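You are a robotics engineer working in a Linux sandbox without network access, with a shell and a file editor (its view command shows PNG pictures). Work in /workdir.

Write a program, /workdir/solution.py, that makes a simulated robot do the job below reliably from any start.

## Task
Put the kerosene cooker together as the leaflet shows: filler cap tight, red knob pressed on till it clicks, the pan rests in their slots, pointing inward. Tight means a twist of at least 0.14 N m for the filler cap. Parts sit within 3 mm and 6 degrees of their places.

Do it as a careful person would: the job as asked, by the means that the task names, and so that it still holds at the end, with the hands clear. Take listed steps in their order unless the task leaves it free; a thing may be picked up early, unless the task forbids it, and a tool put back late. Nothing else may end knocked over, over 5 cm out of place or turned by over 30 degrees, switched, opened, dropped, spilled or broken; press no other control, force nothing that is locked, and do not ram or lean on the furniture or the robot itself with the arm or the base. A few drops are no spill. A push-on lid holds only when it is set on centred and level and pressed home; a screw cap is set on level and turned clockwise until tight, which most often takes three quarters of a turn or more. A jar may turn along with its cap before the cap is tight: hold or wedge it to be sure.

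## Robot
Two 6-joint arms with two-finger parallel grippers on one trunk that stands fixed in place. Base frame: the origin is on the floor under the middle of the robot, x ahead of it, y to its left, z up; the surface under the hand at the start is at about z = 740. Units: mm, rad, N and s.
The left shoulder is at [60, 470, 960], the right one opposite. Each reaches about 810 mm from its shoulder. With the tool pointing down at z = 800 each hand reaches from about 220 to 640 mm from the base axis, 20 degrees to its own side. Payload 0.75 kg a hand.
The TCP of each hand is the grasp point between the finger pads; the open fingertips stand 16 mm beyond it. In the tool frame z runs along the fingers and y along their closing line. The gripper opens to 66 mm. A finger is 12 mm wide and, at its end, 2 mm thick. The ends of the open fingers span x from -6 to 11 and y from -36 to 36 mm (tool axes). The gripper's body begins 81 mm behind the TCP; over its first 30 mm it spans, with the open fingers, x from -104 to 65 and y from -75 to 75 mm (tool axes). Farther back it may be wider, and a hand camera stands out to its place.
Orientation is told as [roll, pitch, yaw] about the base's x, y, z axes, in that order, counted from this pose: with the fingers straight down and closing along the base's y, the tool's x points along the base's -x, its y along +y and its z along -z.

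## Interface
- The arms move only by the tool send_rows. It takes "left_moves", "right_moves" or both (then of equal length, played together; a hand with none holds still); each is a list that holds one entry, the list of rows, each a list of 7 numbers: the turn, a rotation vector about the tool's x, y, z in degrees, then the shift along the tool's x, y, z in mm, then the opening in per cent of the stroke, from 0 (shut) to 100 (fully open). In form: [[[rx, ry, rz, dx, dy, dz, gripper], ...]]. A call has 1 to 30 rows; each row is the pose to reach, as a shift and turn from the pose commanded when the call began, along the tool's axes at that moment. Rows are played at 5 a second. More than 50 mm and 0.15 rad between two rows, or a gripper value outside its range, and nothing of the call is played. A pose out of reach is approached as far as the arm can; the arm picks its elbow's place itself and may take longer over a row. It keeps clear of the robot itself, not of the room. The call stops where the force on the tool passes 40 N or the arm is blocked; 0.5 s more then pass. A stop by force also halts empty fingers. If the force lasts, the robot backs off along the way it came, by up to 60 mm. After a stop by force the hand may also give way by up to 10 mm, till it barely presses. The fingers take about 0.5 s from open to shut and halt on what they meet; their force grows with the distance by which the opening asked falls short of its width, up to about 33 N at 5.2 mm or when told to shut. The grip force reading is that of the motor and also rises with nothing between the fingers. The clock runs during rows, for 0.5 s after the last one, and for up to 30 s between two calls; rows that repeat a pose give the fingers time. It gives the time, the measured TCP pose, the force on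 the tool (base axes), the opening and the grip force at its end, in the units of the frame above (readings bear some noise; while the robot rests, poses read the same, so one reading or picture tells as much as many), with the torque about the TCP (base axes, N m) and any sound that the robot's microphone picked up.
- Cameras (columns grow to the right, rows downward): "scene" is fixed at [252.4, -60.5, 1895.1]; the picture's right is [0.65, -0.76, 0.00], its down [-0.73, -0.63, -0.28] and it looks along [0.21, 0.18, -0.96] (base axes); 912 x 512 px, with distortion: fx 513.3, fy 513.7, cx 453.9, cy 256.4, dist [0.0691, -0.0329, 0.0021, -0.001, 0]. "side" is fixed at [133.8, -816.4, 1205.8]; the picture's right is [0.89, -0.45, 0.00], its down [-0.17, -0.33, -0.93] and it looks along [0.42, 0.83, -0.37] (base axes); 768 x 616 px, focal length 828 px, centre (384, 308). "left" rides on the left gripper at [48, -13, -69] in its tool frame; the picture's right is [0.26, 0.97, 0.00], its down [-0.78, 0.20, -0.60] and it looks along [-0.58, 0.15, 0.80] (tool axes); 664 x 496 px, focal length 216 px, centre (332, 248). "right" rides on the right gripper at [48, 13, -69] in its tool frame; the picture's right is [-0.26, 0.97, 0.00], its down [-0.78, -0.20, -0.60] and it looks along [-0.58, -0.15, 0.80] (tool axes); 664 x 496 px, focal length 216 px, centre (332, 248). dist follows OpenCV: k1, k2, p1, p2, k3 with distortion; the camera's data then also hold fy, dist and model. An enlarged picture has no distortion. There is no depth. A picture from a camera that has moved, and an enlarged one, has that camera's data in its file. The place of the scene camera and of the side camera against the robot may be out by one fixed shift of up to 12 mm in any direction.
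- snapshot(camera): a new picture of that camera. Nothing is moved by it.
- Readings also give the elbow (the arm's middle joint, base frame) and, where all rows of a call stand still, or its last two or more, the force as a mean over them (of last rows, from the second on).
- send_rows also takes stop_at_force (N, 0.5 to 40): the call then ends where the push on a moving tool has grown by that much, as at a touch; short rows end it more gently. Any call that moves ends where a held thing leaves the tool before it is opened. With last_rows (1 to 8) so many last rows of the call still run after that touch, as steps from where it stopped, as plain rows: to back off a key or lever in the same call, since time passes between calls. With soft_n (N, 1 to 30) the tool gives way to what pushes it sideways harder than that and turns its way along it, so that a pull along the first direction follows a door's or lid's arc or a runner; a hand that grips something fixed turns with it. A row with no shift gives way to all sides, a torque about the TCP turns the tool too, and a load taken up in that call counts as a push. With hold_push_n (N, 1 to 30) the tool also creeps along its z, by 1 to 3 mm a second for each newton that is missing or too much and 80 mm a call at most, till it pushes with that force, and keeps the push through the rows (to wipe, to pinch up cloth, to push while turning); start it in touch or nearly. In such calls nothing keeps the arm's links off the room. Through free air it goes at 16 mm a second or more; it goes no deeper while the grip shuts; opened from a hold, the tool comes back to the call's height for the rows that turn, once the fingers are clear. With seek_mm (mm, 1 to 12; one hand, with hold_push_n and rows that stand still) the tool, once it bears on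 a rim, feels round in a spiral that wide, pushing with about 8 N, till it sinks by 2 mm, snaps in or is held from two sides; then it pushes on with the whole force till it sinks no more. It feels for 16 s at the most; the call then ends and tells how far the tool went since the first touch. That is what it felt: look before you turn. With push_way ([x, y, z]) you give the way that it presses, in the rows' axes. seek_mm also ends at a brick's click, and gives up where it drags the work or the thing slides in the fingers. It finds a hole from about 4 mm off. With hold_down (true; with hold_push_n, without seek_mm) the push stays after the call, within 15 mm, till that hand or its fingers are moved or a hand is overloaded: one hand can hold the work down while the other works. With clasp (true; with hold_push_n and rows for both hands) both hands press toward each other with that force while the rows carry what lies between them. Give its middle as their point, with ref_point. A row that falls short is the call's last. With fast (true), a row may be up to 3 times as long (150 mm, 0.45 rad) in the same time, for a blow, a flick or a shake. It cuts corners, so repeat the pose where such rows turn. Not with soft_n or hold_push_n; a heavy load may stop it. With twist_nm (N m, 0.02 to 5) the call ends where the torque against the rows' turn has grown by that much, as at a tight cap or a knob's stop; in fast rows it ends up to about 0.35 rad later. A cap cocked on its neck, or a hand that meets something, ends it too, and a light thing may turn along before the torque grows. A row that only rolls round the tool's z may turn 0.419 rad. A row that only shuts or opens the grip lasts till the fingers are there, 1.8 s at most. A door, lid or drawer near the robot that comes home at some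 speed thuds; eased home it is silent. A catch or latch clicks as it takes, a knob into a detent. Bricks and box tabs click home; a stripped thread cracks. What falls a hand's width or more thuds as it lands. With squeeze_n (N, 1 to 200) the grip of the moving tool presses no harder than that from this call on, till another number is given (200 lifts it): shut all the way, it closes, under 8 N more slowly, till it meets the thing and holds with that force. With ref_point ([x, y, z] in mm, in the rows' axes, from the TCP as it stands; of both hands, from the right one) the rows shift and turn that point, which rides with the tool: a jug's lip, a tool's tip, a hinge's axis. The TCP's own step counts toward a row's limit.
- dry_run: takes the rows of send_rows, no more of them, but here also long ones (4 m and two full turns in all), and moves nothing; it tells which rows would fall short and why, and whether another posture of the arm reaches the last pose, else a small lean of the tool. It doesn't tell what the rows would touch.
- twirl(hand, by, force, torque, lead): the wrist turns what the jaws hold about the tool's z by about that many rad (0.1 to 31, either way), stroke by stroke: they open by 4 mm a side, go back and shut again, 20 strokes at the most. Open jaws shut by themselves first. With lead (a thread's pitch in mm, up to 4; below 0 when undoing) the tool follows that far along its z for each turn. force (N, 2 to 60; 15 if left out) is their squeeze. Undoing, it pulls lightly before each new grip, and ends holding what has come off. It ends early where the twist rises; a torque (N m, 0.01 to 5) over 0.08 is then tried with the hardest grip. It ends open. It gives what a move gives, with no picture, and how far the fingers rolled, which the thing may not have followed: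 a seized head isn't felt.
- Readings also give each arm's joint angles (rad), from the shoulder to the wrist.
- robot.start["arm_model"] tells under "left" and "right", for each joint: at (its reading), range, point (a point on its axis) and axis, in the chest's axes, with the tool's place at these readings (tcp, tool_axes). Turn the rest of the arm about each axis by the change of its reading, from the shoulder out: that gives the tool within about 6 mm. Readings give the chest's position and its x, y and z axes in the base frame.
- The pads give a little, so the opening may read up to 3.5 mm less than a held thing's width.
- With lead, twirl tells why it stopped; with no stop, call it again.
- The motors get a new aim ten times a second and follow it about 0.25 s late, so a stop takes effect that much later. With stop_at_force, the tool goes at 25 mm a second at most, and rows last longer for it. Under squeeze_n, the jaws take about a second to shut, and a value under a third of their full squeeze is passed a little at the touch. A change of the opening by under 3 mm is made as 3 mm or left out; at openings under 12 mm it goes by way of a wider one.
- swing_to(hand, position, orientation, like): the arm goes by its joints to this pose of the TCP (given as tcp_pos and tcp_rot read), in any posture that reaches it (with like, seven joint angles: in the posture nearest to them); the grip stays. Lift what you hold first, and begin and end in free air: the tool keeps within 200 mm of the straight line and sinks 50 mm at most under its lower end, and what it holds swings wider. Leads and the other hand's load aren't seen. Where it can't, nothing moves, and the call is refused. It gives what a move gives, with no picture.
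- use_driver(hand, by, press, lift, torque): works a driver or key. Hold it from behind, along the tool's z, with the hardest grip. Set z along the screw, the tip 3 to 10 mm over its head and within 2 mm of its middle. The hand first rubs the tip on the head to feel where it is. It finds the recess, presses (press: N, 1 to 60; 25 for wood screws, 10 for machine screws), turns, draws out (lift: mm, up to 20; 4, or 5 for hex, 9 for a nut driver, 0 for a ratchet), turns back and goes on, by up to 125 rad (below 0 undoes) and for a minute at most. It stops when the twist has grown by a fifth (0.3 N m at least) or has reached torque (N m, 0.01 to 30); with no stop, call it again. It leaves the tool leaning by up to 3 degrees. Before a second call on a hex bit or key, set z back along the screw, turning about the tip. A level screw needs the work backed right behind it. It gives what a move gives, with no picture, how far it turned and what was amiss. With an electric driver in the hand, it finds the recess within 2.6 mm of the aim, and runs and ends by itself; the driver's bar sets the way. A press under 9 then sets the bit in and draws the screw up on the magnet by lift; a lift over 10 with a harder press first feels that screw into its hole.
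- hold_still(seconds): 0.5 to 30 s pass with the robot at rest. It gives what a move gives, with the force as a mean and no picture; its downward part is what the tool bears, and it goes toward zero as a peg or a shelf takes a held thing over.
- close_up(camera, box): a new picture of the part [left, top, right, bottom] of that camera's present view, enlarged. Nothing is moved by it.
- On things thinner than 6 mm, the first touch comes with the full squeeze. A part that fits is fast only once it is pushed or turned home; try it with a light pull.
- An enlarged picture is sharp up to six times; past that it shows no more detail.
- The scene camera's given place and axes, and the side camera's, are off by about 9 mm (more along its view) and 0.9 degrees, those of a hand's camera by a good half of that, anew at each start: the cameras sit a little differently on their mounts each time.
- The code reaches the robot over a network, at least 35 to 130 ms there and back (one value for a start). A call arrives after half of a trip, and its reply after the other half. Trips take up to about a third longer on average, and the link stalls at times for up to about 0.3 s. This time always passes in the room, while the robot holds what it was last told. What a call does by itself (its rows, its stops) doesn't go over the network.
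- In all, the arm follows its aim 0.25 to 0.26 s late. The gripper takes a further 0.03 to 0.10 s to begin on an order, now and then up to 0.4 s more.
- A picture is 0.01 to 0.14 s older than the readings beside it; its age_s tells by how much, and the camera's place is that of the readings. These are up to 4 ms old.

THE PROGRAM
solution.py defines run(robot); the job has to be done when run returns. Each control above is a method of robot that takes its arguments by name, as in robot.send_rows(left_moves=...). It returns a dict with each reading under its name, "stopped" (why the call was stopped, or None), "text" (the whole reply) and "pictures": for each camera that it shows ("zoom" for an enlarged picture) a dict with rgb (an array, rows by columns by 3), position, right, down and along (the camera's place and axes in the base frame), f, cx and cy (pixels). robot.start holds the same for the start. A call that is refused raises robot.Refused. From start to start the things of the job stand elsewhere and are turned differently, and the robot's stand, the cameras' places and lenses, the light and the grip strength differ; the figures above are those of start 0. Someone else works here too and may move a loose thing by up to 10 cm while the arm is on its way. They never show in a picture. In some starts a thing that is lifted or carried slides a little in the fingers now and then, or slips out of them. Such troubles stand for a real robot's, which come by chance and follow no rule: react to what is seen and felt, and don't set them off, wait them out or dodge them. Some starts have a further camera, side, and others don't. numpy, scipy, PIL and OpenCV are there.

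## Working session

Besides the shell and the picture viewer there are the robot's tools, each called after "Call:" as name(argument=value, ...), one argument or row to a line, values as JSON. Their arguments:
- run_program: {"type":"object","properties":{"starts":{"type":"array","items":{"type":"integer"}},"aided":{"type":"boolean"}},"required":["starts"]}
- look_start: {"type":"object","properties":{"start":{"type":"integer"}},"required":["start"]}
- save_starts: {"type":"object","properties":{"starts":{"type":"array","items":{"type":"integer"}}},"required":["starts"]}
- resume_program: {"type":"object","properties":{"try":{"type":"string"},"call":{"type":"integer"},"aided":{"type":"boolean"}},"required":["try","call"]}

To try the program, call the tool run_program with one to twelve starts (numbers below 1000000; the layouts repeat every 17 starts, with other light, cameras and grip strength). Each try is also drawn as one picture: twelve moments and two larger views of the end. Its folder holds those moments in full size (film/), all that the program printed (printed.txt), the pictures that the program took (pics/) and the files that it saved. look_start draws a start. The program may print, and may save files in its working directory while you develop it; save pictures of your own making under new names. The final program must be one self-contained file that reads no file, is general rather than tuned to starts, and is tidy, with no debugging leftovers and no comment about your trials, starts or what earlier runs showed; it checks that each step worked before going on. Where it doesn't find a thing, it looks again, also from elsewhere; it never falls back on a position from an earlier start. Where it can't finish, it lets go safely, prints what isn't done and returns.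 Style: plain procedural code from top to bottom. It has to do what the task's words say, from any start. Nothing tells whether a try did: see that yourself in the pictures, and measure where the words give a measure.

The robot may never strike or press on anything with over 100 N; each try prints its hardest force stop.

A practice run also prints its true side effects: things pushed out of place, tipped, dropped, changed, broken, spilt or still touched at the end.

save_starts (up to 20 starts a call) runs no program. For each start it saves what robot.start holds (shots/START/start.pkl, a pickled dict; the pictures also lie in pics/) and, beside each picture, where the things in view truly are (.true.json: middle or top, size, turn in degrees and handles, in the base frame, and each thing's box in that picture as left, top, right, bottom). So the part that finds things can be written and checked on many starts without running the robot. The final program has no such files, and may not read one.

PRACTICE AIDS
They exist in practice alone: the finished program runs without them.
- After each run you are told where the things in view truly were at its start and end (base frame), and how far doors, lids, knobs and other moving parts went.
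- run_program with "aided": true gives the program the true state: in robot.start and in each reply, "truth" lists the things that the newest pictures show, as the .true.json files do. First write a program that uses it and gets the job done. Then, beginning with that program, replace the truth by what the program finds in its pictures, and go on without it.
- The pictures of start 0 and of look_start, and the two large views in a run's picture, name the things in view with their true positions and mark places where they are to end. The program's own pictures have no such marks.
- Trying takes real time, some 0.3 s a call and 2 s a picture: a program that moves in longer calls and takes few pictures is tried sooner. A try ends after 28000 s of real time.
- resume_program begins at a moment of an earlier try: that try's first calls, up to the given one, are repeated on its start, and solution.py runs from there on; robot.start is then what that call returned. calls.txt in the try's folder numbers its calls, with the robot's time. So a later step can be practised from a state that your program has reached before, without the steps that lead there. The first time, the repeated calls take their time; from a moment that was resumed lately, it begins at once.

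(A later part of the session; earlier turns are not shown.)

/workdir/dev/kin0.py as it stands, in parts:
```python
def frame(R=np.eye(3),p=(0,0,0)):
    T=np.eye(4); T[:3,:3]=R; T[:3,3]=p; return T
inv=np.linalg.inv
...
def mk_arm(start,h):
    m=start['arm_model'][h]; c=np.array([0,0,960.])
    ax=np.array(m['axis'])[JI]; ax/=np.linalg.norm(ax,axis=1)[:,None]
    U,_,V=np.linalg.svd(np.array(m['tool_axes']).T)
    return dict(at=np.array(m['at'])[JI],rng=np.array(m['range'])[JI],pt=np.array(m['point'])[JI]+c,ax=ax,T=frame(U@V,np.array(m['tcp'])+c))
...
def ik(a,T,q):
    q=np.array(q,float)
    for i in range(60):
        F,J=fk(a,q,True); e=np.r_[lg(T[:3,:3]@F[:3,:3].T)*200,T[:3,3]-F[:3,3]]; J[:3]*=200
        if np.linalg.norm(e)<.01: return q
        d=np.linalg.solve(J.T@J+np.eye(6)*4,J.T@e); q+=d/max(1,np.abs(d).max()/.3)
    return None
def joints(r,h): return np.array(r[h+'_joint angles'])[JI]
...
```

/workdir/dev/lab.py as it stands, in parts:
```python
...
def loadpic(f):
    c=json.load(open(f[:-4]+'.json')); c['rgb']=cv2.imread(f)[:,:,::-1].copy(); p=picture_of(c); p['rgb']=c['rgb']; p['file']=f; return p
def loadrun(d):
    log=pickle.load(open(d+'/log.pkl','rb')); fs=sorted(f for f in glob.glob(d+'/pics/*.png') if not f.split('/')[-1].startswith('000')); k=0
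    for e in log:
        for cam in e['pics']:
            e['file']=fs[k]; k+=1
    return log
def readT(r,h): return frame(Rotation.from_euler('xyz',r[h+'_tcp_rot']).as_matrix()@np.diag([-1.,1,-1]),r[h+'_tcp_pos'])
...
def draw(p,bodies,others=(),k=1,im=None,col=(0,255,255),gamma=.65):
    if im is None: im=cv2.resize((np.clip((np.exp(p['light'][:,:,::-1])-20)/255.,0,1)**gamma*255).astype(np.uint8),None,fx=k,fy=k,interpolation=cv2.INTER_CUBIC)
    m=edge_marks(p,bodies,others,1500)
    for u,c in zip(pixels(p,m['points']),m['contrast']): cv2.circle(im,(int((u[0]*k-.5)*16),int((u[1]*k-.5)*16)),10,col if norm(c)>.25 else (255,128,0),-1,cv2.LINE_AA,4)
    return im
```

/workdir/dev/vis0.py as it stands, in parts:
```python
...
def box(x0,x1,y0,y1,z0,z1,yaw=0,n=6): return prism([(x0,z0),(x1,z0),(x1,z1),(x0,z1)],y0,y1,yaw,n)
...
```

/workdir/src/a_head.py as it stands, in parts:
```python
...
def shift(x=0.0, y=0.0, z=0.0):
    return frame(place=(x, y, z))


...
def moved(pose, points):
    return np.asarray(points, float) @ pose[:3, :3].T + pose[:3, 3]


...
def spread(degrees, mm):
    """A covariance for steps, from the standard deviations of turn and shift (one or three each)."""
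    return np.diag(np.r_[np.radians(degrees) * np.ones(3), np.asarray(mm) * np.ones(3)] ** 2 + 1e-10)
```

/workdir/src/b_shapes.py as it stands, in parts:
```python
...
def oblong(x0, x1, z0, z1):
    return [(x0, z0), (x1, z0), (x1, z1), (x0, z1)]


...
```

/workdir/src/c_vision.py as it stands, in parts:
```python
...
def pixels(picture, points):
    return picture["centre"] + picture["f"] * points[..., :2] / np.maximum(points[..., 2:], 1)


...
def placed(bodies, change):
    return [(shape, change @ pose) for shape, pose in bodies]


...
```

```bash
cd /workdir; cat > tmp/a9.py <<'E'
exec(open('/workdir/dev/lab.py').read())
Rot=Rotation; rv=rotation; lg=lambda R:Rot.from_matrix(R).as_rotvec()
exec(open('/workdir/dev/kin0.py').read().split('inv=np.linalg.inv')[1].split('def rows_for')[0])
st=pickle.load(open('/workdir/shots/2/start.pkl','rb')); log=pickle.load(open('/workdir/runs/007_start2/log.pkl','rb')); a=mk_arm(st,'right'); print(len(log))
np.set_printoptions(precision=1)
q0=None
for e in log[:75]:
    r=e['state']; q=joints(r,'right'); qc=ik(a,frame(e['cmd']['right'][1],e['cmd']['right'][0]),q); qm=ik(a,readT(r,'right'),q)
    if q0 is not None: print(e['n'],e['name'][:4],'dcmd',((qc-qc0)*1000).round().astype(int),'dq',((qm-q0)*1000).round().astype(int),'err',((qm-qc)*1000).round().astype(int))
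    q0=qm; qc0=qc
E
python3 tmp/a9.py
```

```text
137
2 send dcmd [-216  172  414   -1 -605 -215] dq [-213  168  399    3 -594 -217] err [  5  -4 -15   2  13   0]
3 send dcmd [3 3 3 3 3 3] dq [ 0  1  7  6 -5 -1] err [  1  -5 -10   5   6  -4]
4 send dcmd [3 3 3 3 3 3] dq [0 6 3 1 1 7] err [ -1  -2 -11   3   4  -1]
5 send dcmd [3 3 3 3 3 3] dq [ 2  2  1 -1  6  6] err [ -3  -3 -13  -1   6   3]
6 send dcmd [3 3 3 3 3 3] dq [ 0  1  4  8 -1 -1] err [ -6  -5 -12   4   3  -1]
7 send dcmd [3 3 3 3 3 3] dq [4 5 4 1 3 1] err [ -5  -3 -11   1   3  -4]
8 send dcmd [3 3 3 3 3 3] dq [ 1  0  6  7 -1  0] err [-7 -6 -8  5 -1 -6]
9 send dcmd [3 3 3 3 3 3] dq [3 1 5 0 2 5] err [-7 -8 -6  2 -2 -5]
10 send dcmd [-3 -3 -3 -3 -3 -3] dq [1 1 1 0 5 1] err [-4 -4 -2  5  6 -1]
11 send dcmd [-3 -3 -3 -3 -3 -3] dq [ 0  0  0  0 -4 -3] err [-1 -1  1  9  5 -1]
12 send dcmd [-3 -3 -3 -3 -3 -3] dq [ 0  1 -4 -3 -4 -2] err [ 3  3  0  9  4 -1]
13 send dcmd [-3 -3 -3 -3 -3 -3] dq [-2 -1  1 -2 -5 -1] err [ 4  5  4 10  2  2]
14 send dcmd [-3 -3 -3 -3 -3 -3] dq [-2  0 -4 -7 -4 -2] err [5 8 4 6 2 2]
15 send dcmd [-3 -3 -3 -3 -3 -3] dq [-2 -1 -2 -6 -3  0] err [ 6 11  4  3  2  5]
16 send dcmd [-3 -3 -3 -3 -3 -3] dq [-5 -1 -5 -1 -3 -8] err [ 4 13  3  5  1  0]
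17 send dcmd [-3 -3 -3 -3 -3 -3] dq [ 0 -1  1 -4 -3  0] err [ 7 14  7  4  1  3]
18 send dcmd [-3 -3 -3 -3 -3 -3] dq [ -6   0  -8  -1   0 -10] err [ 3 17  2  6  4 -4]
19 send dcmd [-3 -3 -3 -3 -3 -3] dq [ 0 -4 -2 -8 -4  0] err [ 7 16  3  1  3 -1]
20 send dcmd [-3 -3 -3 -3 -3 -3] dq [-6 -4 -1  2 -1 -1] err [ 4 16  6  7  5  1]
21 send dcmd [-3 -3 -3 -3 -3 -3] dq [ 0 -3 -5 -8 -7  0] err [ 7 16  3  1  1  5]
22 send dcmd [-3 -3 -3 -3 -3 -3] dq [-6 -2 -2  3 -1 -9] err [ 4 16  4  7  3 -1]
23 send dcmd [-3 -3 -3 -3 -3 -3] dq [ 1 -6 -4 -9 -4  2] err [ 8 14  3  1  2  3]
24 send dcmd [3 3 3 3 3 3] dq [-2 -2  1  8 -3 -4] err [ 4  9  1  7 -4 -3]
25 send dcmd [3 3 3 3 3 3] dq [0 0 0 1 3 4] err [ 0  6 -2  5 -4 -2]
26 send dcmd [3 3 3 3 3 3] dq [0 0 0 4 8 0] err [-3  3 -5  6  2 -5]
27 send dcmd [3 3 3 3 3 3] dq [0 0 1 4 0 0] err [-5  0 -7  7 -1 -9]
28 send dcmd [3 3 3 3 3 3] dq [ 4  1  4 -2  1  9] err [-4 -2 -6  2 -4 -2]
29 send dcmd [3 3 3 3 3 3] dq [ 3 -1  1  0  7  5] err [-4 -6 -8  0  0  0]
30 send dcmd [3 3 3 3 3 3] dq [0 0 6 8 0 0] err [-7 -8 -5  4 -2 -4]
31 send dcmd [3 3 3 3 3 3] dq [3 2 4 0 5 5] err [-7 -9 -4  1 -1 -2]
32 send dcmd [3 3 3 3 3 3] dq [1 5 0 7 2 0] err [-9 -7 -6  5 -1 -5]
33 send dcmd [3 3 3 3 3 3] dq [5 6 2 0 8 5] err [-7 -4 -8  2  3 -3]
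34 send dcmd [3 3 3 3 3 3] dq [ 5  1  6  0 -3  7] err [-5 -6 -5 -1 -3  1]
35 send dcmd [3 3 3 3 3 3] dq [ 0  2  3  8  4 -1] err [-8 -7 -5  3 -2 -3]
36 send dcmd [3 3 3 3 3 3] dq [6 6 1 0 8 8] err [-6 -4 -8  0  2  2]
37 send dcmd [3 3 3 3 3 3] dq [ 1  2  4  6 -1  0] err [-8 -5 -7  3 -1 -2]
38 send dcmd [-1 -1 -1 -1 -1 -1] dq [ 0 -1  2  1  1 -4] err [-7 -5 -4  5  1 -4]
39 send dcmd [-20 -20 -20 -20 -20 -20] dq [-13  -8 -16 -23 -14 -17] err [ 0  8  0  2  7 -1]
40 send dcmd [-20 -20 -20 -20 -20 -20] dq [-15 -11 -18 -18 -18 -17] err [ 5 17  2  4  8  1]
41 send dcmd [20 20 20 20 20 20] dq [16  1 21 21 14 19] err [ 0 -2  3  5  3  0]
42 send dcmd [20 20 20 20 20 20] dq [15 13 12 15 15 19] err [-4 -9 -5  0 -2 -1]
43 send dcmd [-20 -20 -20 -20 -20 -20] dq [-13  -4 -15 -20 -10 -17] err [2 8 0 0 8 2]
44 send dcmd [-20 -20 -20 -20 -20 -20] dq [-14 -11 -18 -19 -21 -17] err [ 9 17  2  1  7  5]
45 send dcmd [20 20 20 20 20 20] dq [11  5 17 25  7 13] err [ 0  2 -1  6 -6 -1]
46 send dcmd [20 20 20 20 20 20] dq [13 11 15 15 23 18] err [-7 -7 -6  1 -4 -3]
47 send dcmd [-20 -20 -20 -20 -20 -20] dq [-14  -5 -17 -19 -14 -18] err [-1  8 -3  2  3 -2]
48 send dcmd [-20 -20 -20 -20 -20 -20] dq [-14 -14 -12 -19 -18 -14] err [ 5 15  5  4  5  4]
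49 send dcmd [20 20 20 20 20 20] dq [16  8 12 22 18 15] err [ 1  2 -3  5  3 -1]
50 send dcmd [20 20 20 20 20 20] dq [16  8 16 14 16 21] err [ -3 -10  -7  -1  -1   0]
51 send dcmd [-20 -20 -20 -20 -20 -20] dq [-17  -8 -14 -15 -17 -21] err [ 0  2 -1  4  2 -2]
52 send dcmd [-20 -20 -20 -20 -20 -20] dq [-13  -7 -17 -18 -12 -14] err [ 7 15  2  6 10  5]
53 send dcmd [20 20 20 20 20 20] dq [11  6 20 17  7 16] err [-2  2  2  3 -3  1]
54 send dcmd [20 20 20 20 20 20] dq [17 13  9 16 23 17] err [-5 -5 -9 -1  0 -3]
55 send dcmd [-20 -20 -20 -20 -20 -20] dq [-14 -10  -7 -18 -17 -18] err [0 5 4 1 3 0]
56 send dcmd [-20 -20 -20 -20 -20 -20] dq [-15 -12 -16 -13 -19 -19] err [ 5 13  8  8  4  1]
57 send dcmd [20 20 20 20 20 20] dq [17  7 12 14 19 21] err [2 0 0 2 3 1]
58 send dcmd [20 20 20 20 20 20] dq [15 14 15 20 16 17] err [-3 -6 -5  1 -2 -1]
59 send dcmd [-20 -20 -20 -20 -20 -20] dq [-16  -6 -11 -16 -17 -20] err [ 1  8  4  5  1 -2]
60 send dcmd [-20 -20 -20 -20 -20 -20] dq [-14 -13 -19 -18 -17 -18] err [ 6 15  5  7  5  0]
61 send dcmd [20 20 20 20 20 20] dq [14  7 14 20 13 14] err [ 0  2 -1  7 -2 -5]
62 send dcmd [20 20 20 20 20 20] dq [17 12 12 15 22 22] err [-3 -6 -9  2  0 -4]
63 send dcmd [-20 -20 -20 -20 -20 -20] dq [-16  -5  -8 -17 -24 -20] err [ 1  9  3  5 -4 -3]
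64 send dcmd [-20 -20 -20 -20 -20 -20] dq [-13 -15 -11 -21 -16 -11] err [ 8 14 12  4  1  5]
65 send dcmd [20 20 20 20 20 20] dq [12 11 11 21 14  9] err [ 0  4  3  5 -6 -5]
66 send dcmd [20 20 20 20 20 20] dq [18 10  9 12 23 24] err [-3 -5 -8 -3 -3 -2]
67 send dcmd [-20 -20 -20 -20 -20 -20] dq [-15  -8  -7 -13 -21 -20] err [ 2  6  5  4 -4 -2]
68 send dcmd [-20 -20 -20 -20 -20 -20] dq [-16 -13 -16 -21 -11 -16] err [ 6 13  8  3  4  3]
69 send dcmd [20 20 20 20 20 20] dq [14  7 12 19 13 21] err [ 0  0  0  2 -3  3]
70 send dcmd [  -16   601 -1005     0   405   -16] dq [  -8  587 -973    2  392  -14] err [  8 -14  33   4 -16   6]
71 send dcmd [3 3 3 3 3 3] dq [  0  11 -16   1  12   0] err [ 5 -6 14  2 -6  2]
72 send dcmd [3 3 3 3 3 3] dq [0 2 1 0 1 0] err [ 2 -7 12 -1 -8 -1]
73 send dcmd [3 3 3 3 3 3] dq [ 0  6 -5  4 10 -1] err [-1 -3  4  1 -2 -4]
74 send dcmd [3 3 3 3 3 3] dq [ 1  9 -4  3  9  3] err [-3  2 -2  0  4 -4]
75 send dcmd [3 3 3 3 3 3] dq [ 3  3 -3  1  2  5] err [-3  2 -8 -2  3 -2]
```

```bash
cd /workdir; cat > tmp/a10.py <<'E'
exec(open('/workdir/dev/lab.py').read())
log=loadrun('/workdir/runs/004_start0')
fs=[]
for e in log:
    if 'file' in e:
        R=readT(e['state'],'right'); print(e['n'],e['name'],e['args'].get('camera'),e['file'].split('/')[-1],R[:3,3],np.degrees(e['state']['right_tcp_rot']).round(),e['state']['right_grip_width'])
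E
python3 tmp/a10.py
```

```text
4 close_up side 005_zoom.png [ 519.1 -202.9  931.1] [0. 1. 0.] 66.0
6 close_up side 007_zoom.png [ 519.6 -201.2  928.8] [ 1.  0. 44.] 66.0
8 close_up side 009_zoom.png [ 520.3 -201.3  928.9] [ 1. -0. 89.] 66.0
10 close_up side 012_zoom.png [ 520.8 -199.8  929.3] [ -0.   1. -89.] 66.0
12 close_up side 014_zoom.png [ 520.7 -200.   927.9] [  0.   1. -46.] 66.0
14 close_up side 016_zoom.png [ 520.4 -199.9  928.2] [  0.   1. -28.] 66.0
16 close_up side 019_zoom.png [ 519.1 -200.2  928.9] [ 1.  0. 63.] 66.0
18 close_up side 021_zoom.png [ 519.7 -200.7  930.2] [ 1.  0. 63.] 0.0
19 snapshot right 022_right.png [ 519.7 -200.7  930.2] [ 1.  0. 63.] 0.0
21 close_up side 025_zoom.png [ 520.5 -199.2  929.9] [  0.   1. -26.] 0.0
24 snapshot left 029_left.png [ 451.3 -397.5  994.9] [ 1.  1. -0.] 65.7
26 snapshot left 031_left.png [ 451.  -397.7  994.9] [ 1.  1. -0.] 65.7
27 close_up side 032_zoom.png [ 451.  -397.7  994.9] [ 1.  1. -0.] 65.7
34 close_up side 040_zoom.png [ 450.3 -397.8  994.9] [ 1.  1. -0.] 65.7
44 close_up side 053_zoom.png [ 449.8 -398.3  995.5] [ 1.  1. -0.] 65.7
```

```bash
cd /workdir; cat > tmp/a11.py <<'E'
exec(open('/workdir/dev/lab.py').read())
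log=loadrun('/workdir/runs/004_start0'); ims=[]
for e in log:
    if e['n'] in (14,16,10,8):
        R=readT(e['state'],'right'); p=loadpic(e['file']); C=inv(p['pose'])@R
        F=[(FINGERS[s],C@shift(0,s*33)) for s in (-1,1)]
        f=fit(p,F,[],C,spread(2,10)); C=f['change']@C; print(np.degrees(f['step'][:3]),f['step'][3:],f['share'])
        im=draw(p,placed(F,f['change']),gamma=.5)
        ax=0 if e['n'] in (14,) else 1
        for a in range(-140,141,20):
            for z in range(-200,21,20):
                P=[0,0,z]; P[ax]=a; u=pixels(p,moved(C,P)); cv2.circle(im,(int(u[0]),int(u[1])),3 if (a%100==0 or z%100==0) else 1,(0,0,255),-1)
        ims.append(im)
cv2.imwrite('/workdir/tmp/m.png',np.vstack([np.hstack(ims[:2]),np.hstack(ims[2:])]))
E
python3 tmp/a11.py
```

```text
[ 1.03 -1.68  0.89] [10.52 -3.1   2.29] [0.84 0.42]
[0.31 3.7  1.26] [-7.94  4.14  1.87] [0.42 0.79]
[-5.49  1.36  1.11] [-7.33 -6.4  -1.45] [0.83 0.  ]
[ 0.21 -5.05  2.52] [ 6.27 -7.57  1.38] [0.72 0.64]
```

View /workdir/tmp/m.png

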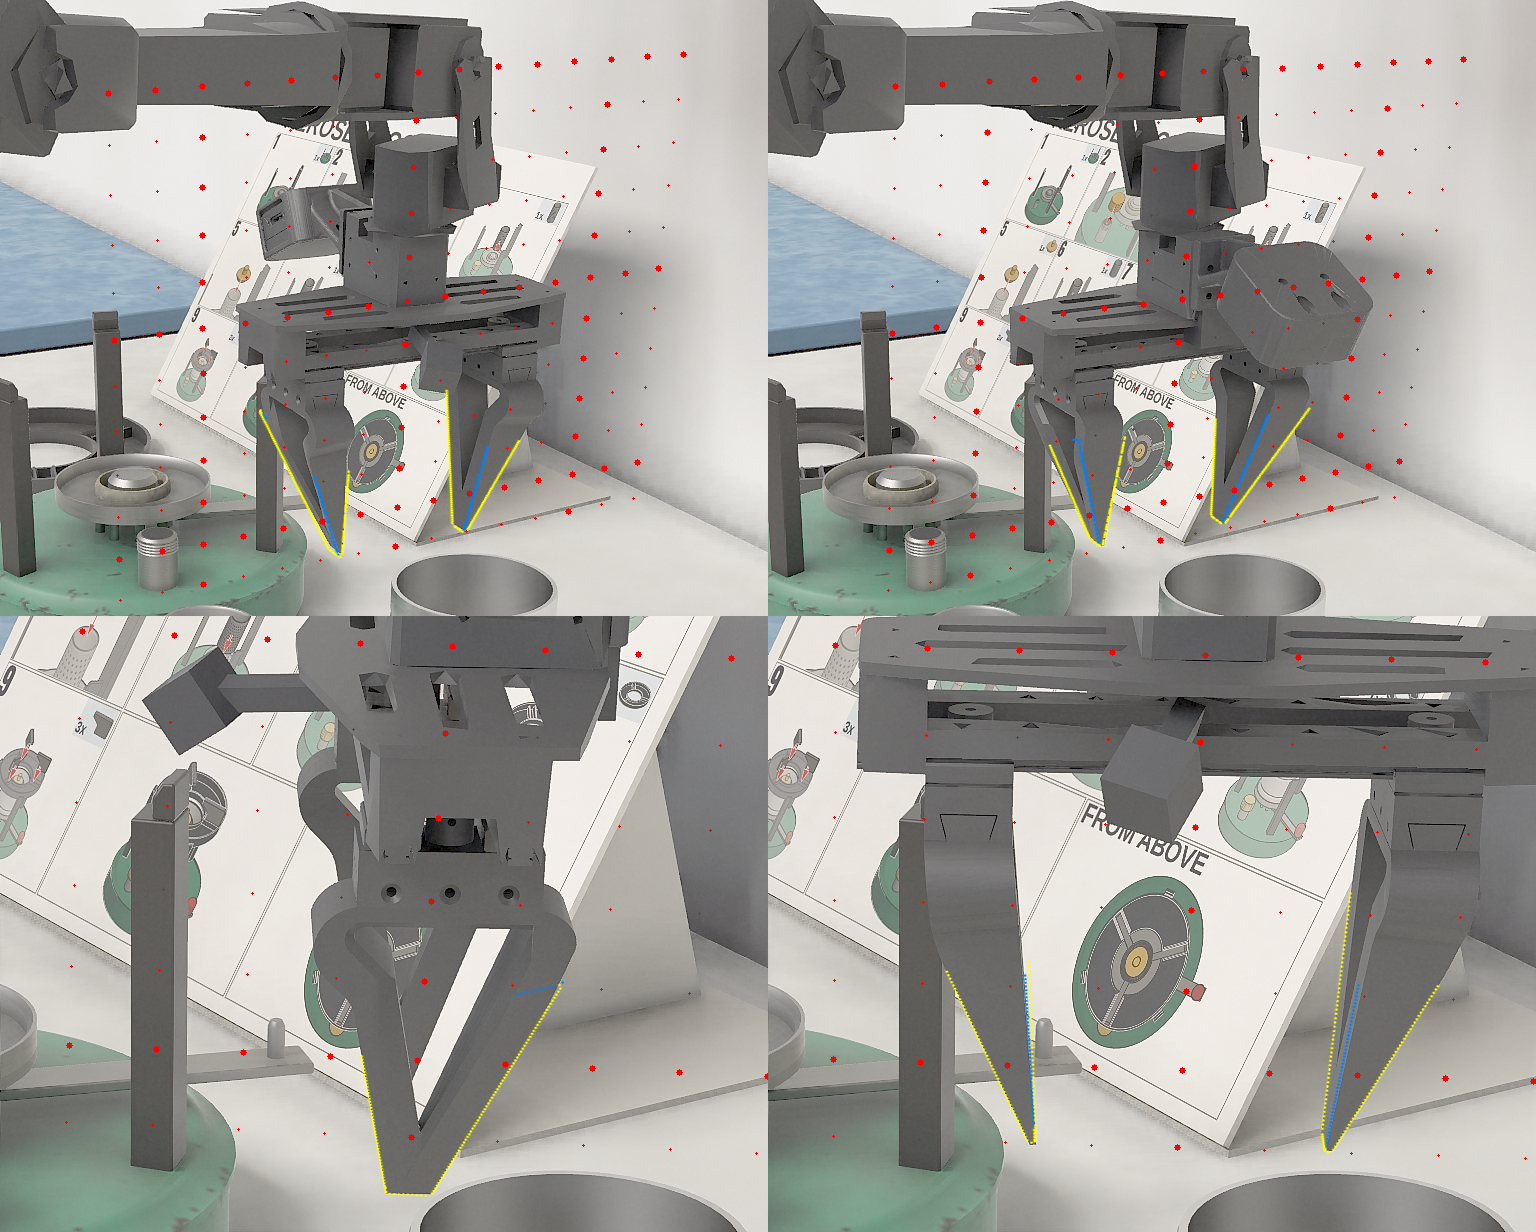

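```bash
cd /workdir; cat > tmp/a12.py <<'E'
exec(open('/workdir/dev/lab.py').read())
log=loadrun('/workdir/runs/004_start0'); ims=[]
BOX=[(oblong(-22,22,-100,-66),76),([(22,-101),(36,-101),(36,-94),(22,-94)],60),(oblong(-26,24,-215,-100),24),([(42,-76),(54,-63),(66,-76),(54,-89)],25),
 ([(-104,-104),(-48,-128),(-56,-150),(-114,-126)],31),([(-26,-112),(-26,-146),(-60,-146),(-60,-125)],20)]
exec(open('/workdir/tmp/box.py').read())
for e in log:
    if e['n'] in (4,6,8,10,12,16):
        R=readT(e['state'],'right'); p=loadpic(e['file']); C=inv(p['pose'])@R
        F=[(FINGERS[s],C@shift(0,s*33)) for s in (-1,1)]
        f=fit(p,F,[],C,spread(.7,10)); C=f['change']@C; print(np.degrees(f['step'][:3]),f['step'][3:],f['share'])
        im=draw(p,placed(F,f['change']),gamma=.5)
        for k,(o,w) in enumerate(BOX):
            V=pixels(p,moved(C,[(x,y,z) for y in(-w,w) for x,z in o])).astype(int); n=len(o); col=[(0,0,255),(0,255,0),(255,0,0),(255,0,255),(0,255,255),(255,255,0)][k]
            for i in range(n):
                for a,b in ((i,(i+1)%n),(n+i,n+(i+1)%n),(i,n+i)): cv2.line(im,tuple(map(int,V[a])),tuple(map(int,V[b])),col,1,cv2.LINE_AA)
        ims.append(im[:500,128:])
cv2.imwrite('/workdir/tmp/m.png',np.vstack([np.hstack(ims[i:i+2]) for i in (0,2,4)]))
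E
echo > tmp/box.py; python3 tmp/a12.py
```

```text
[-0.53  0.13  0.03] [-5.03 -6.87  3.88] [0.45 0.76]
[ 0.11 -0.26 -0.14] [ 2.94 -8.43  2.81] [0.54 0.79]
[ 0.02 -0.29  0.48] [14.   -0.95  0.11] [0.84 0.34]
[0.1  0.22 0.8 ] [-14.43   0.22  -1.46] [0.66 0.35]
[-0.54  0.68  0.8 ] [-8.82 -4.27  1.25] [0.76 0.77]
[ 1.41 -0.57  0.58] [24.26 -6.26 -6.71] [0.18 0.97]
```

View /workdir/tmp/m.png

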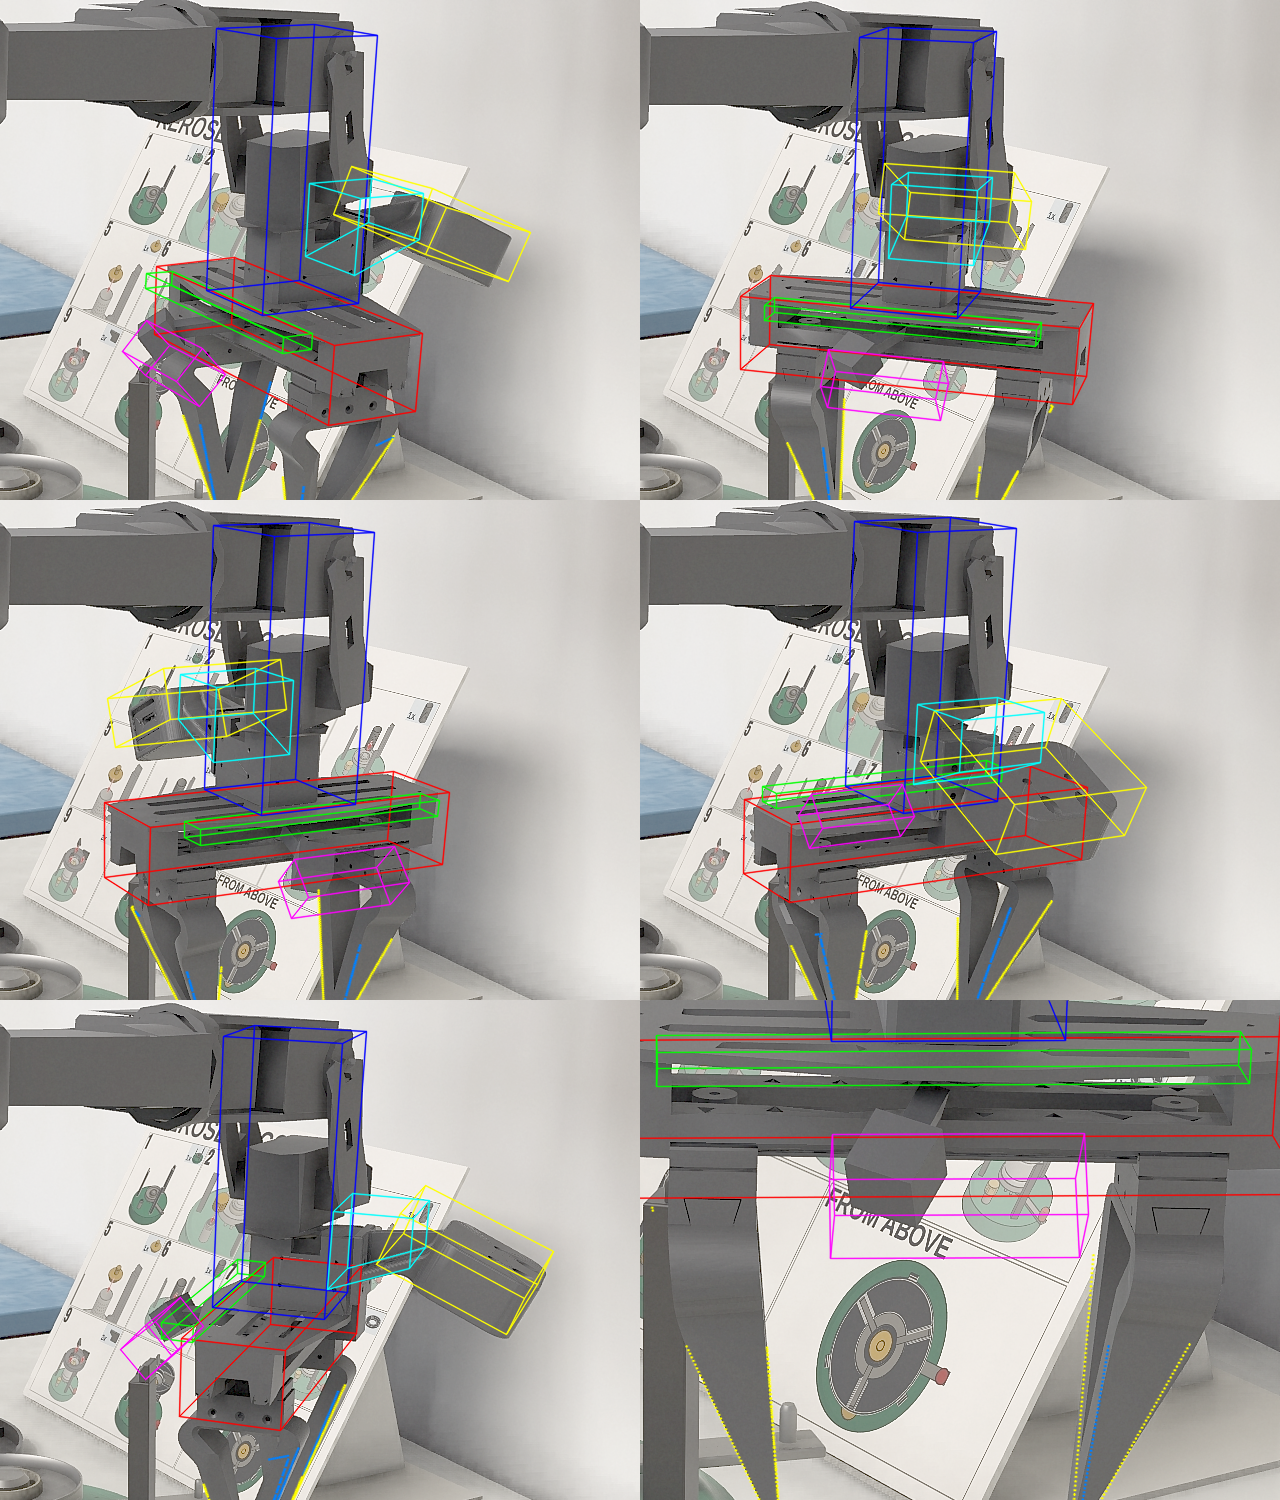

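```bash
cd /workdir; cat > tmp/a13.py <<'E'
exec(open('/workdir/dev/lab.py').read())
for s in (0,9):
    log=loadrun(f'/workdir/runs/005_start{s}'); st=pickle.load(open(f'/workdir/shots/{s}/start.pkl','rb')); c=st['pictures']['scene']; print({k:v for k,v in c.items() if k!='rgb'})
    for e in log:
        if e['name']=='close_up' and e['args']['camera']=='scene':
            z=e['pics']['zoom']; k=z['f']/c['f']; p=loadpic(e['file'])
            print(e['args']['box'],np.array([c['cx']-z['cx']/k,c['cy']-z['cy']/k,c['cx']+(912-z['cx'])/k,c['cy']+(512-z['cy'])/k]),p['rgb'].shape,z['along'],np.percentile(p['rgb'][...,1],75))
E
python3 tmp/a13.py; python3 - <<'E'
import json,glob,numpy as np
for s in range(17):
    t=json.load(open(glob.glob(f'/workdir/shots/{s}/pics/*scene.true.json')[0])); t=t if isinstance(t,list) else t['things']
    print(s,' '.join('%s(%d,%d,%d)'%(x['name'].replace('flame ','').replace('kerosene cooker ','').replace('cooker top ','').replace('wick lever ','').replace('pan ','').replace('filler ','').replace('heat ','')[:4],x['centre'][0],x['centre'][1],x.get('yaw',0)) for x in t if abs(x['centre'][1])<640))
E
```

```text
{'position': array([ 252.4,  -60.5, 1895.1]), 'right': array([ 0.65, -0.76,  0.  ]), 'down': array([-0.73, -0.63, -0.28]), 'along': array([ 0.21,  0.18, -0.96]), 'f': 513.3, 'cx': 453.9, 'cy': 256.4, 'fy': 513.7, 'dist': array([ 0.07, -0.03,  0.  , -0.  ,  0.  ]), 'model': 'radial', 'age_s': 0.102}
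[355, 172, 591, 304] [355.29 171.77 590.53 303.84] (514, 912, 3) [ 0.21  0.18 -0.96] 171.0
[530, 392, 682, 478] [528.36 389.51 679.28 474.23] (514, 912, 3) [ 0.21  0.18 -0.96] 181.0
[568, 246, 720, 331] [566.8  245.91 717.01 330.23] (514, 912, 3) [ 0.21  0.18 -0.96] 181.0
[447, 274, 599, 360] [446.63 273.85 598.67 359.21] (514, 912, 3) [ 0.21  0.18 -0.96] 176.0
[504, 234, 656, 319] [503.86 234.04 654.35 318.52] (514, 912, 3) [ 0.21  0.18 -0.96] 173.0
[310, 123, 462, 208] [310.86 123.28 462.04 208.15] (514, 912, 3) [ 0.21  0.18 -0.96] 168.0
[247, 171, 399, 256] [249.   171.24 399.48 255.72] (514, 912, 3) [ 0.21  0.18 -0.96] 180.0
[351, 289, 503, 374] [351.37 288.34 502.94 373.44] (514, 912, 3) [ 0.21  0.18 -0.96] 175.0
[312, 267, 464, 353] [312.35 266.85 464.53 352.28] (514, 912, 3) [ 0.21  0.18 -0.96] 172.0
[540, 294, 692, 379] [539.08 293.26 689.56 377.75] (514, 912, 3) [ 0.21  0.18 -0.96] 181.0
[451, 342, 603, 427] [451.05 340.76 601.99 425.49] (514, 912, 3) [ 0.21  0.18 -0.96] 181.0
[392, 201, 544, 286] [392.06 200.75 543.87 285.98] (514, 912, 3) [ 0.21  0.18 -0.96] 157.0
[413, 229, 565, 314] [413.08 228.75 564.73 313.88] (514, 912, 3) [ 0.21  0.18 -0.96] 152.0
[440, 168, 592, 253] [439.98 167.93 591.47 252.98] (514, 912, 3) [ 0.21  0.18 -0.96] 170.0
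[365, 152, 517, 237] [365.23 151.94 516.95 237.12] (514, 912, 3) [ 0.21  0.18 -0.96] 167.0
[440, 183, 592, 268] [439.98 182.9  591.47 267.94] (514, 912, 3) [ 0.21  0.18 -0.96] 168.0
[373, 230, 525, 315] [373.19 229.71 524.92 314.9 ] (514, 912, 3) [ 0.21  0.18 -0.96] 163.0
{'position': array([ 148.8,  249.4, 1882.8]), 'right': array([-0.66, -0.75,  0.  ]), 'down': array([-0.73,  0.64, -0.23]), 'along': array([ 0.18, -0.15, -0.97]), 'f': 531.5, 'cx': 453.9, 'cy': 256.4, 'fy': 531.9, 'dist': array([ 0.07, -0.03,  0.  , -0.  ,  0.  ]), 'model': 'radial', 'age_s': 0.05}
[305, 113, 550, 250] [305.93 113.11 549.87 250.06] (514, 912, 3) [ 0.18 -0.15 -0.97] 201.0
[499, 54, 651, 140] [498.08  55.55 649.86 140.75] (514, 912, 3) [ 0.18 -0.15 -0.97] 208.0
[529, 126, 681, 211] [528.51 126.57 679.01 211.07] (514, 912, 3) [ 0.18 -0.15 -0.97] 204.0
[464, 29, 616, 115] [463.93  31.1  614.86 115.83] (514, 912, 3) [ 0.18 -0.15 -0.97] 207.0
[454, 96, 606, 182] [453.68  96.79 605.6  182.07] (514, 912, 3) [ 0.18 -0.15 -0.97] 206.0
[236, 241, 407, 337] [237.96 241.06 407.69 336.35] (514, 912, 3) [ 0.18 -0.15 -0.97] 204.0
[317, 309, 469, 395] [317.55 308.56 469.33 393.76] (514, 912, 3) [ 0.18 -0.15 -0.97] 208.0
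[444, 178, 596, 263] [444.04 177.93 595.47 262.94] (514, 912, 3) [ 0.18 -0.15 -0.97] 201.0
[360, 271, 512, 357] [360.1  270.91 512.16 356.27] (514, 912, 3) [ 0.18 -0.15 -0.97] 211.0
[482, 133, 634, 219] [481.32 133.4  633.52 218.85] (514, 912, 3) [ 0.18 -0.15 -0.97] 205.0
[513, 88, 665, 173] [512.73  88.97 663.1  173.38] (514, 912, 3) [ 0.18 -0.15 -0.97] 209.0
[347, 137, 499, 222] [347.39 137.04 498.98 222.14] (514, 912, 3) [ 0.18 -0.15 -0.97] 187.0
[320, 160, 472, 245] [320.64 159.96 471.99 244.93] (514, 912, 3) [ 0.18 -0.15 -0.97] 187.0
[389, 183, 541, 268] [389.11 182.8  540.94 268.04] (514, 912, 3) [ 0.18 -0.15 -0.97] 197.0
[382, 90, 534, 175] [382.17  90.33 533.84 175.48] (514, 912, 3) [ 0.18 -0.15 -0.97] 209.0
[354, 165, 506, 251] [353.97 165.18 506.32 250.7 ] (514, 912, 3) [ 0.18 -0.15 -0.97] 183.0
[299, 105, 451, 190] [300.1  105.53 451.05 190.27] (514, 912, 3) [ 0.18 -0.15 -0.97] 204.0
0 tank(543,134,-13) narr(411,-340,-26) spre(727,-225,-47) wide(490,-57,-86) drum(643,-96,-105) ring(567,431,104) rest(377,454,131) rest(330,83,-164) rest(308,182,-25) cap(596,-240,-21) knob(386,-156,-19)
1 tank(419,-10,180) narr(428,-298,51) spre(534,-333,-63) wide(645,-157,174) drum(689,-344,98) ring(537,225,-89) rest(349,207,-50) rest(433,407,-140) rest(399,295,121) cap(489,-214,28) knob(350,-221,-79)
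2 tank(589,-80,-99) narr(358,-175,-80) spre(534,-314,-152) wide(589,-397,-160) drum(658,-515,-156) ring(588,298,88) rest(456,108,138) rest(376,206,101) rest(435,282,99) cap(360,-277,148) knob(645,-298,44)
3 tank(485,-58,-79) narr(354,-252,-172) spre(371,-374,170) wide(475,-436,162) drum(495,-310,77) ring(595,270,-91) rest(298,170,-120) rest(397,246,-91) rest(469,213,-91) cap(666,-364,-85) knob(657,-172,86)
4 tank(472,67,-90) narr(349,-278,-19) spre(454,-404,65) wide(391,-152,63) drum(591,-249,-157) ring(557,395,32) rest(381,247,56) rest(301,215,-117) rest(376,443,61) cap(627,-384,103) knob(295,-126,177)
5 tank(546,23,-85) narr(389,-278,-77) spre(581,-359,-12) wide(326,4,166) drum(628,-191,3) ring(508,410,-113) rest(588,229,153) rest(318,175,118) rest(344,380,-52) cap(370,-195,-148) knob(564,-298,23)
6 tank(421,-82,88) narr(709,-133,76) spre(624,-251,89) wide(566,-498,82) drum(505,-327,5) ring(534,265,-39) rest(315,196,71) rest(382,93,147) rest(354,416,13) cap(339,-321,-173) knob(613,-330,39)
7 tank(486,-67,-89) narr(759,-264,-142) spre(648,-388,80) wide(420,-257,-107) drum(497,-454,-26) ring(569,235,-22) rest(419,157,-94) rest(339,132,-46) rest(362,371,140) cap(515,-241,-10) knob(295,-202,-179)
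8 tank(465,-121,-179) narr(431,-350,142) spre(562,-330,164) wide(681,-224,161) drum(557,-511,-104) ring(577,213,125) rest(349,72,116) rest(335,214,127) rest(318,325,-18) cap(413,-490,-109) knob(363,-431,69)
9 tank(498,18,180) narr(451,-384,65) spre(283,-325,25) wide(552,-369,-12) drum(441,-233,-52) ring(487,333,-120) rest(281,302,-23) rest(318,-92,-82) rest(283,183,155) cap(341,-232,-176) knob(374,-365,-138)
10 tank(549,-51,6) narr(363,-176,-68) spre(320,-256,38) wide(671,-297,20) drum(548,-284,59) ring(586,287,-86) rest(386,299,-55) rest(306,179,-129) rest(364,369,155) cap(448,-298,8) knob(346,-394,7)
11 tank(437,-16,-90) narr(555,-491,-27) spre(361,-246,126) wide(452,-308,-176) drum(669,-270,174) ring(565,311,70) rest(404,273,-57) rest(617,-16,50) rest(319,250,15) cap(579,-338,-170) knob(522,-274,-99)
12 tank(477,12,-99) narr(386,-427,152) spre(333,-342,50) wide(392,-255,118) drum(589,-283,-60) ring(584,312,-85) rest(342,219,76) rest(310,-11,105) rest(406,420,104) cap(476,-319,70) knob(651,-392,156)
13 tank(420,163,79) narr(368,-84,-107) spre(657,-241,122) wide(451,-77,102) drum(590,-115,-35) ring(560,487,88) rest(634,147,88) rest(606,343,-127) rest(312,421,-166) cap(345,-198,136) knob(417,-162,-47)
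14 tank(422,-26,-180) narr(273,-341,112) spre(471,-209,-64) wide(387,-489,-79) drum(524,-352,70) ring(490,227,92) rest(306,378,77) rest(255,205,8) rest(337,241,-128) cap(373,-349,-168) knob(672,-135,-112)
15 tank(423,-32,-88) narr(410,-480,-166) spre(281,-307,-54) wide(599,-83,-5) drum(497,-309,-62) ring(541,239,-105) rest(379,190,-148) rest(261,96,114) rest(311,346,15) cap(366,-289,-179) knob(577,-159,-5)
16 tank(579,-34,7) narr(622,-263,-111) spre(504,-255,-142) wide(403,-254,-74) drum(585,-467,106) ring(541,220,-89) rest(372,81,40) rest(539,386,178) rest(394,175,9) cap(383,-76,54) knob(379,-403,-107)
```

```bash
cd /workdir; python3 - <<'E'
import pickle,numpy as np,json,glob
np.set_printoptions(suppress=True,precision=1,linewidth=200)
for s in range(0,17):
    st=pickle.load(open(f'shots/{s}/start.pkl','rb')); m=st['arm_model']['right']; P=np.array(m['point']); ml=st['arm_model']['left']
    t=json.load(open(glob.glob(f'/workdir/shots/{s}/pics/*scene.true.json')[0])); t=t if isinstance(t,list) else t['things']
    print(s,st['chest position'],P[1],np.array(ml['point'])[1],np.linalg.norm([P[3]-P[1],P[5]-P[3],m['tcp']-P[5]],axis=1),np.array(st['left_tcp_pos']),np.array(st['right_tcp_pos']),np.array(st['pictures']['scene']['position']))
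print(m['range'],ml['range'],m['at'])
E
grep -h -o "leaflet[^}]*}" -r shots/*/pics/*.true.json | head -3; grep -h "leaflet" runs/*/printed.txt | head -3; python3 - <<'E'
import pickle,glob
for f in glob.glob('/workdir/runs/*/log.pkl'):
    for e in pickle.load(open(f,'rb')):
        L=[t for t in e['reply'].get('truth') or [] if 'leaflet' in t['name']]
        if L: print(f,L[0]); break
E
```

```text
0 [-0.2, 0.1, 960.2] [  60. -470.    0.] [ 60. 470.   0.] [305.8 300.  199.8] [ 294.3  196.7 1094.9] [ 283.8  -52.5 1055.1] [ 252.4  -60.5 1895.1]
1 [-0.1, 0.2, 960.1] [  60. -470.    0.] [ 60. 470.   0.] [305.9 300.  199.7] [ 345.1   76.1 1010.1] [ 351.3 -226.1 1035.2] [ 724.8  139.7 2216.4]
2 [-0.0, 0.0, 959.9] [  60. -470.    0.] [ 60. 470.   0.] [305.9 300.  199.7] [ 349.    50.6 1004.7] [ 340.8 -242.7 1085.3] [ 292.     8.4 1891.8]
3 [0.0, -0.1, 959.9] [  60. -470.    0.] [ 60. 470.   0.] [305.9 300.  199.7] [ 340.8   91.6 1013.9] [ 311.4 -166.8 1053.4] [ 192.5 -326.8 1869.2]
4 [-0.1, 0.0, 960.0] [  60. -470.    0.] [ 60. 470.   0.] [305.8 300.  199.7] [331.2 121.3 994.8] [ 333.2 -114.9 1006.5] [  49.7  -19.5 1881.3]
5 [-0.0, 0.1, 959.9] [  60. -470.    0.] [ 60. 470.   0.] [305.8 300.  199.8] [332.3 119.9 996.4] [ 324.2 -140.  1035.4] [ -14.8  159.1 2229.6]
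6 [0.0, 0.2, 960.0] [  60. -470.    0.] [ 60. 470.   0.] [305.9 300.1 199.7] [ 347.7   62.7 1016.5] [ 392.6 -247.8  996.3] [ -31.9  192.5 2182.8]
7 [-0.2, 0.0, 960.0] [  60. -470.    0.] [ 60. 470.   0.] [305.8 300.  199.8] [ 285.9   36.6 1044.7] [ 365.  -202.1 1037.1] [ 172.8  151.4 1855.5]
8 [-0.1, 0.1, 959.9] [  60. -470.    0.] [ 60. 470.   0.] [305.8 300.  199.7] [351.3  29.5 972.4] [ 389.9 -311.1  996.9] [  64.1  227.4 2224.7]
9 [-0.1, -0.2, 960.1] [  60. -470.    0.] [ 60. 470.   0.] [305.9 300.  199.7] [ 284.8   52.9 1059.6] [ 396.2 -259.  1010.1] [ 148.8  249.4 1882.8]
10 [-0.1, 0.1, 960.0] [  60. -470.    0.] [ 60. 470.   0.] [305.9 300.  199.7] [391.2 144.3 973.8] [ 318.1 -153.9 1064.2] [ 258.8  145.8 1853.9]
11 [-0.1, 0.2, 960.0] [  60. -470.    0.] [ 60. 470.   0.] [305.9 300.1 199.7] [342.3  87.4 972.9] [ 301.6 -185.1 1088.6] [ 706.   -18.3 1892.9]
12 [-0.0, 0.0, 960.2] [  60. -470.    0.] [ 60. 470.   0.] [305.8 299.9 199.7] [ 333.2  118.4 1002.7] [ 353.4 -222.7 1039.5] [ 705.4  -99.9 2204.6]
13 [0.1, -0.2, 960.1] [  60. -470.    0.] [ 60. 470.   0.] [305.8 300.  199.7] [ 313.8  165.  1050.3] [ 348.2 -687.4  965.3] [  20.5  -60.8 2065.8]
14 [-0.1, 0.2, 960.1] [  60. -470.    0.] [ 60. 470.   0.] [305.8 300.  199.7] [ 320.6  149.5 1038.1] [ 312.7 -165.5 1087. ] [ 535.    99.9 1918.8]
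15 [0.1, 0.0, 960.0] [  60. -470.    0.] [ 60. 470.   0.] [305.8 300.  199.7] [ 274.    95.7 1085.8] [ 264.1 -119.  1089.2] [ 660.3  -64.3 1863.2]
16 [-0.1, 0.0, 960.0] [  60. -470.    0.] [ 60. 470.   0.] [305.8 300.  199.8] [ 288.6    9.7 1050.9] [ 344.2 -236.6 1096.7] [ 331.7   36.1 1896.5]
[[-3.05433, 3.05433], [-1.81514, 1.22173], [0.0, 0.0], [0.03491, 3.10669], [-3.05433, 3.05433], [-1.8326, 2.19911], [-3.05433, 3.05433]] [[-3.05433, 3.05433], [-1.81514, 1.22173], [0.0, 0.0], [0.03491, 3.10669], [-3.05433, 3.05433], [-1.8326, 2.19911], [-3.05433, 3.05433]] [0.68749, 0.04887, 0.0, 1.38963, -0.00035, 1.72107, 0.68452]
/workdir/runs/008_start10/log.pkl {'name': 'cooker leaflet', 'centre': [834.0, 160.0, 873.0], 'size': [420.0, 193.0, 265.0], 'yaw': -92.0, 'tilt': 0, 'foot_top_z': [740.0, 1005.0]}
/workdir/runs/004_start0/log.pkl {'name': 'cooker leaflet', 'centre': [829.0, 343.0, 873.0], 'size': [420.0, 193.0, 265.0], 'yaw': -86.0, 'tilt': 0, 'foot_top_z': [740.0, 1005.0]}
```

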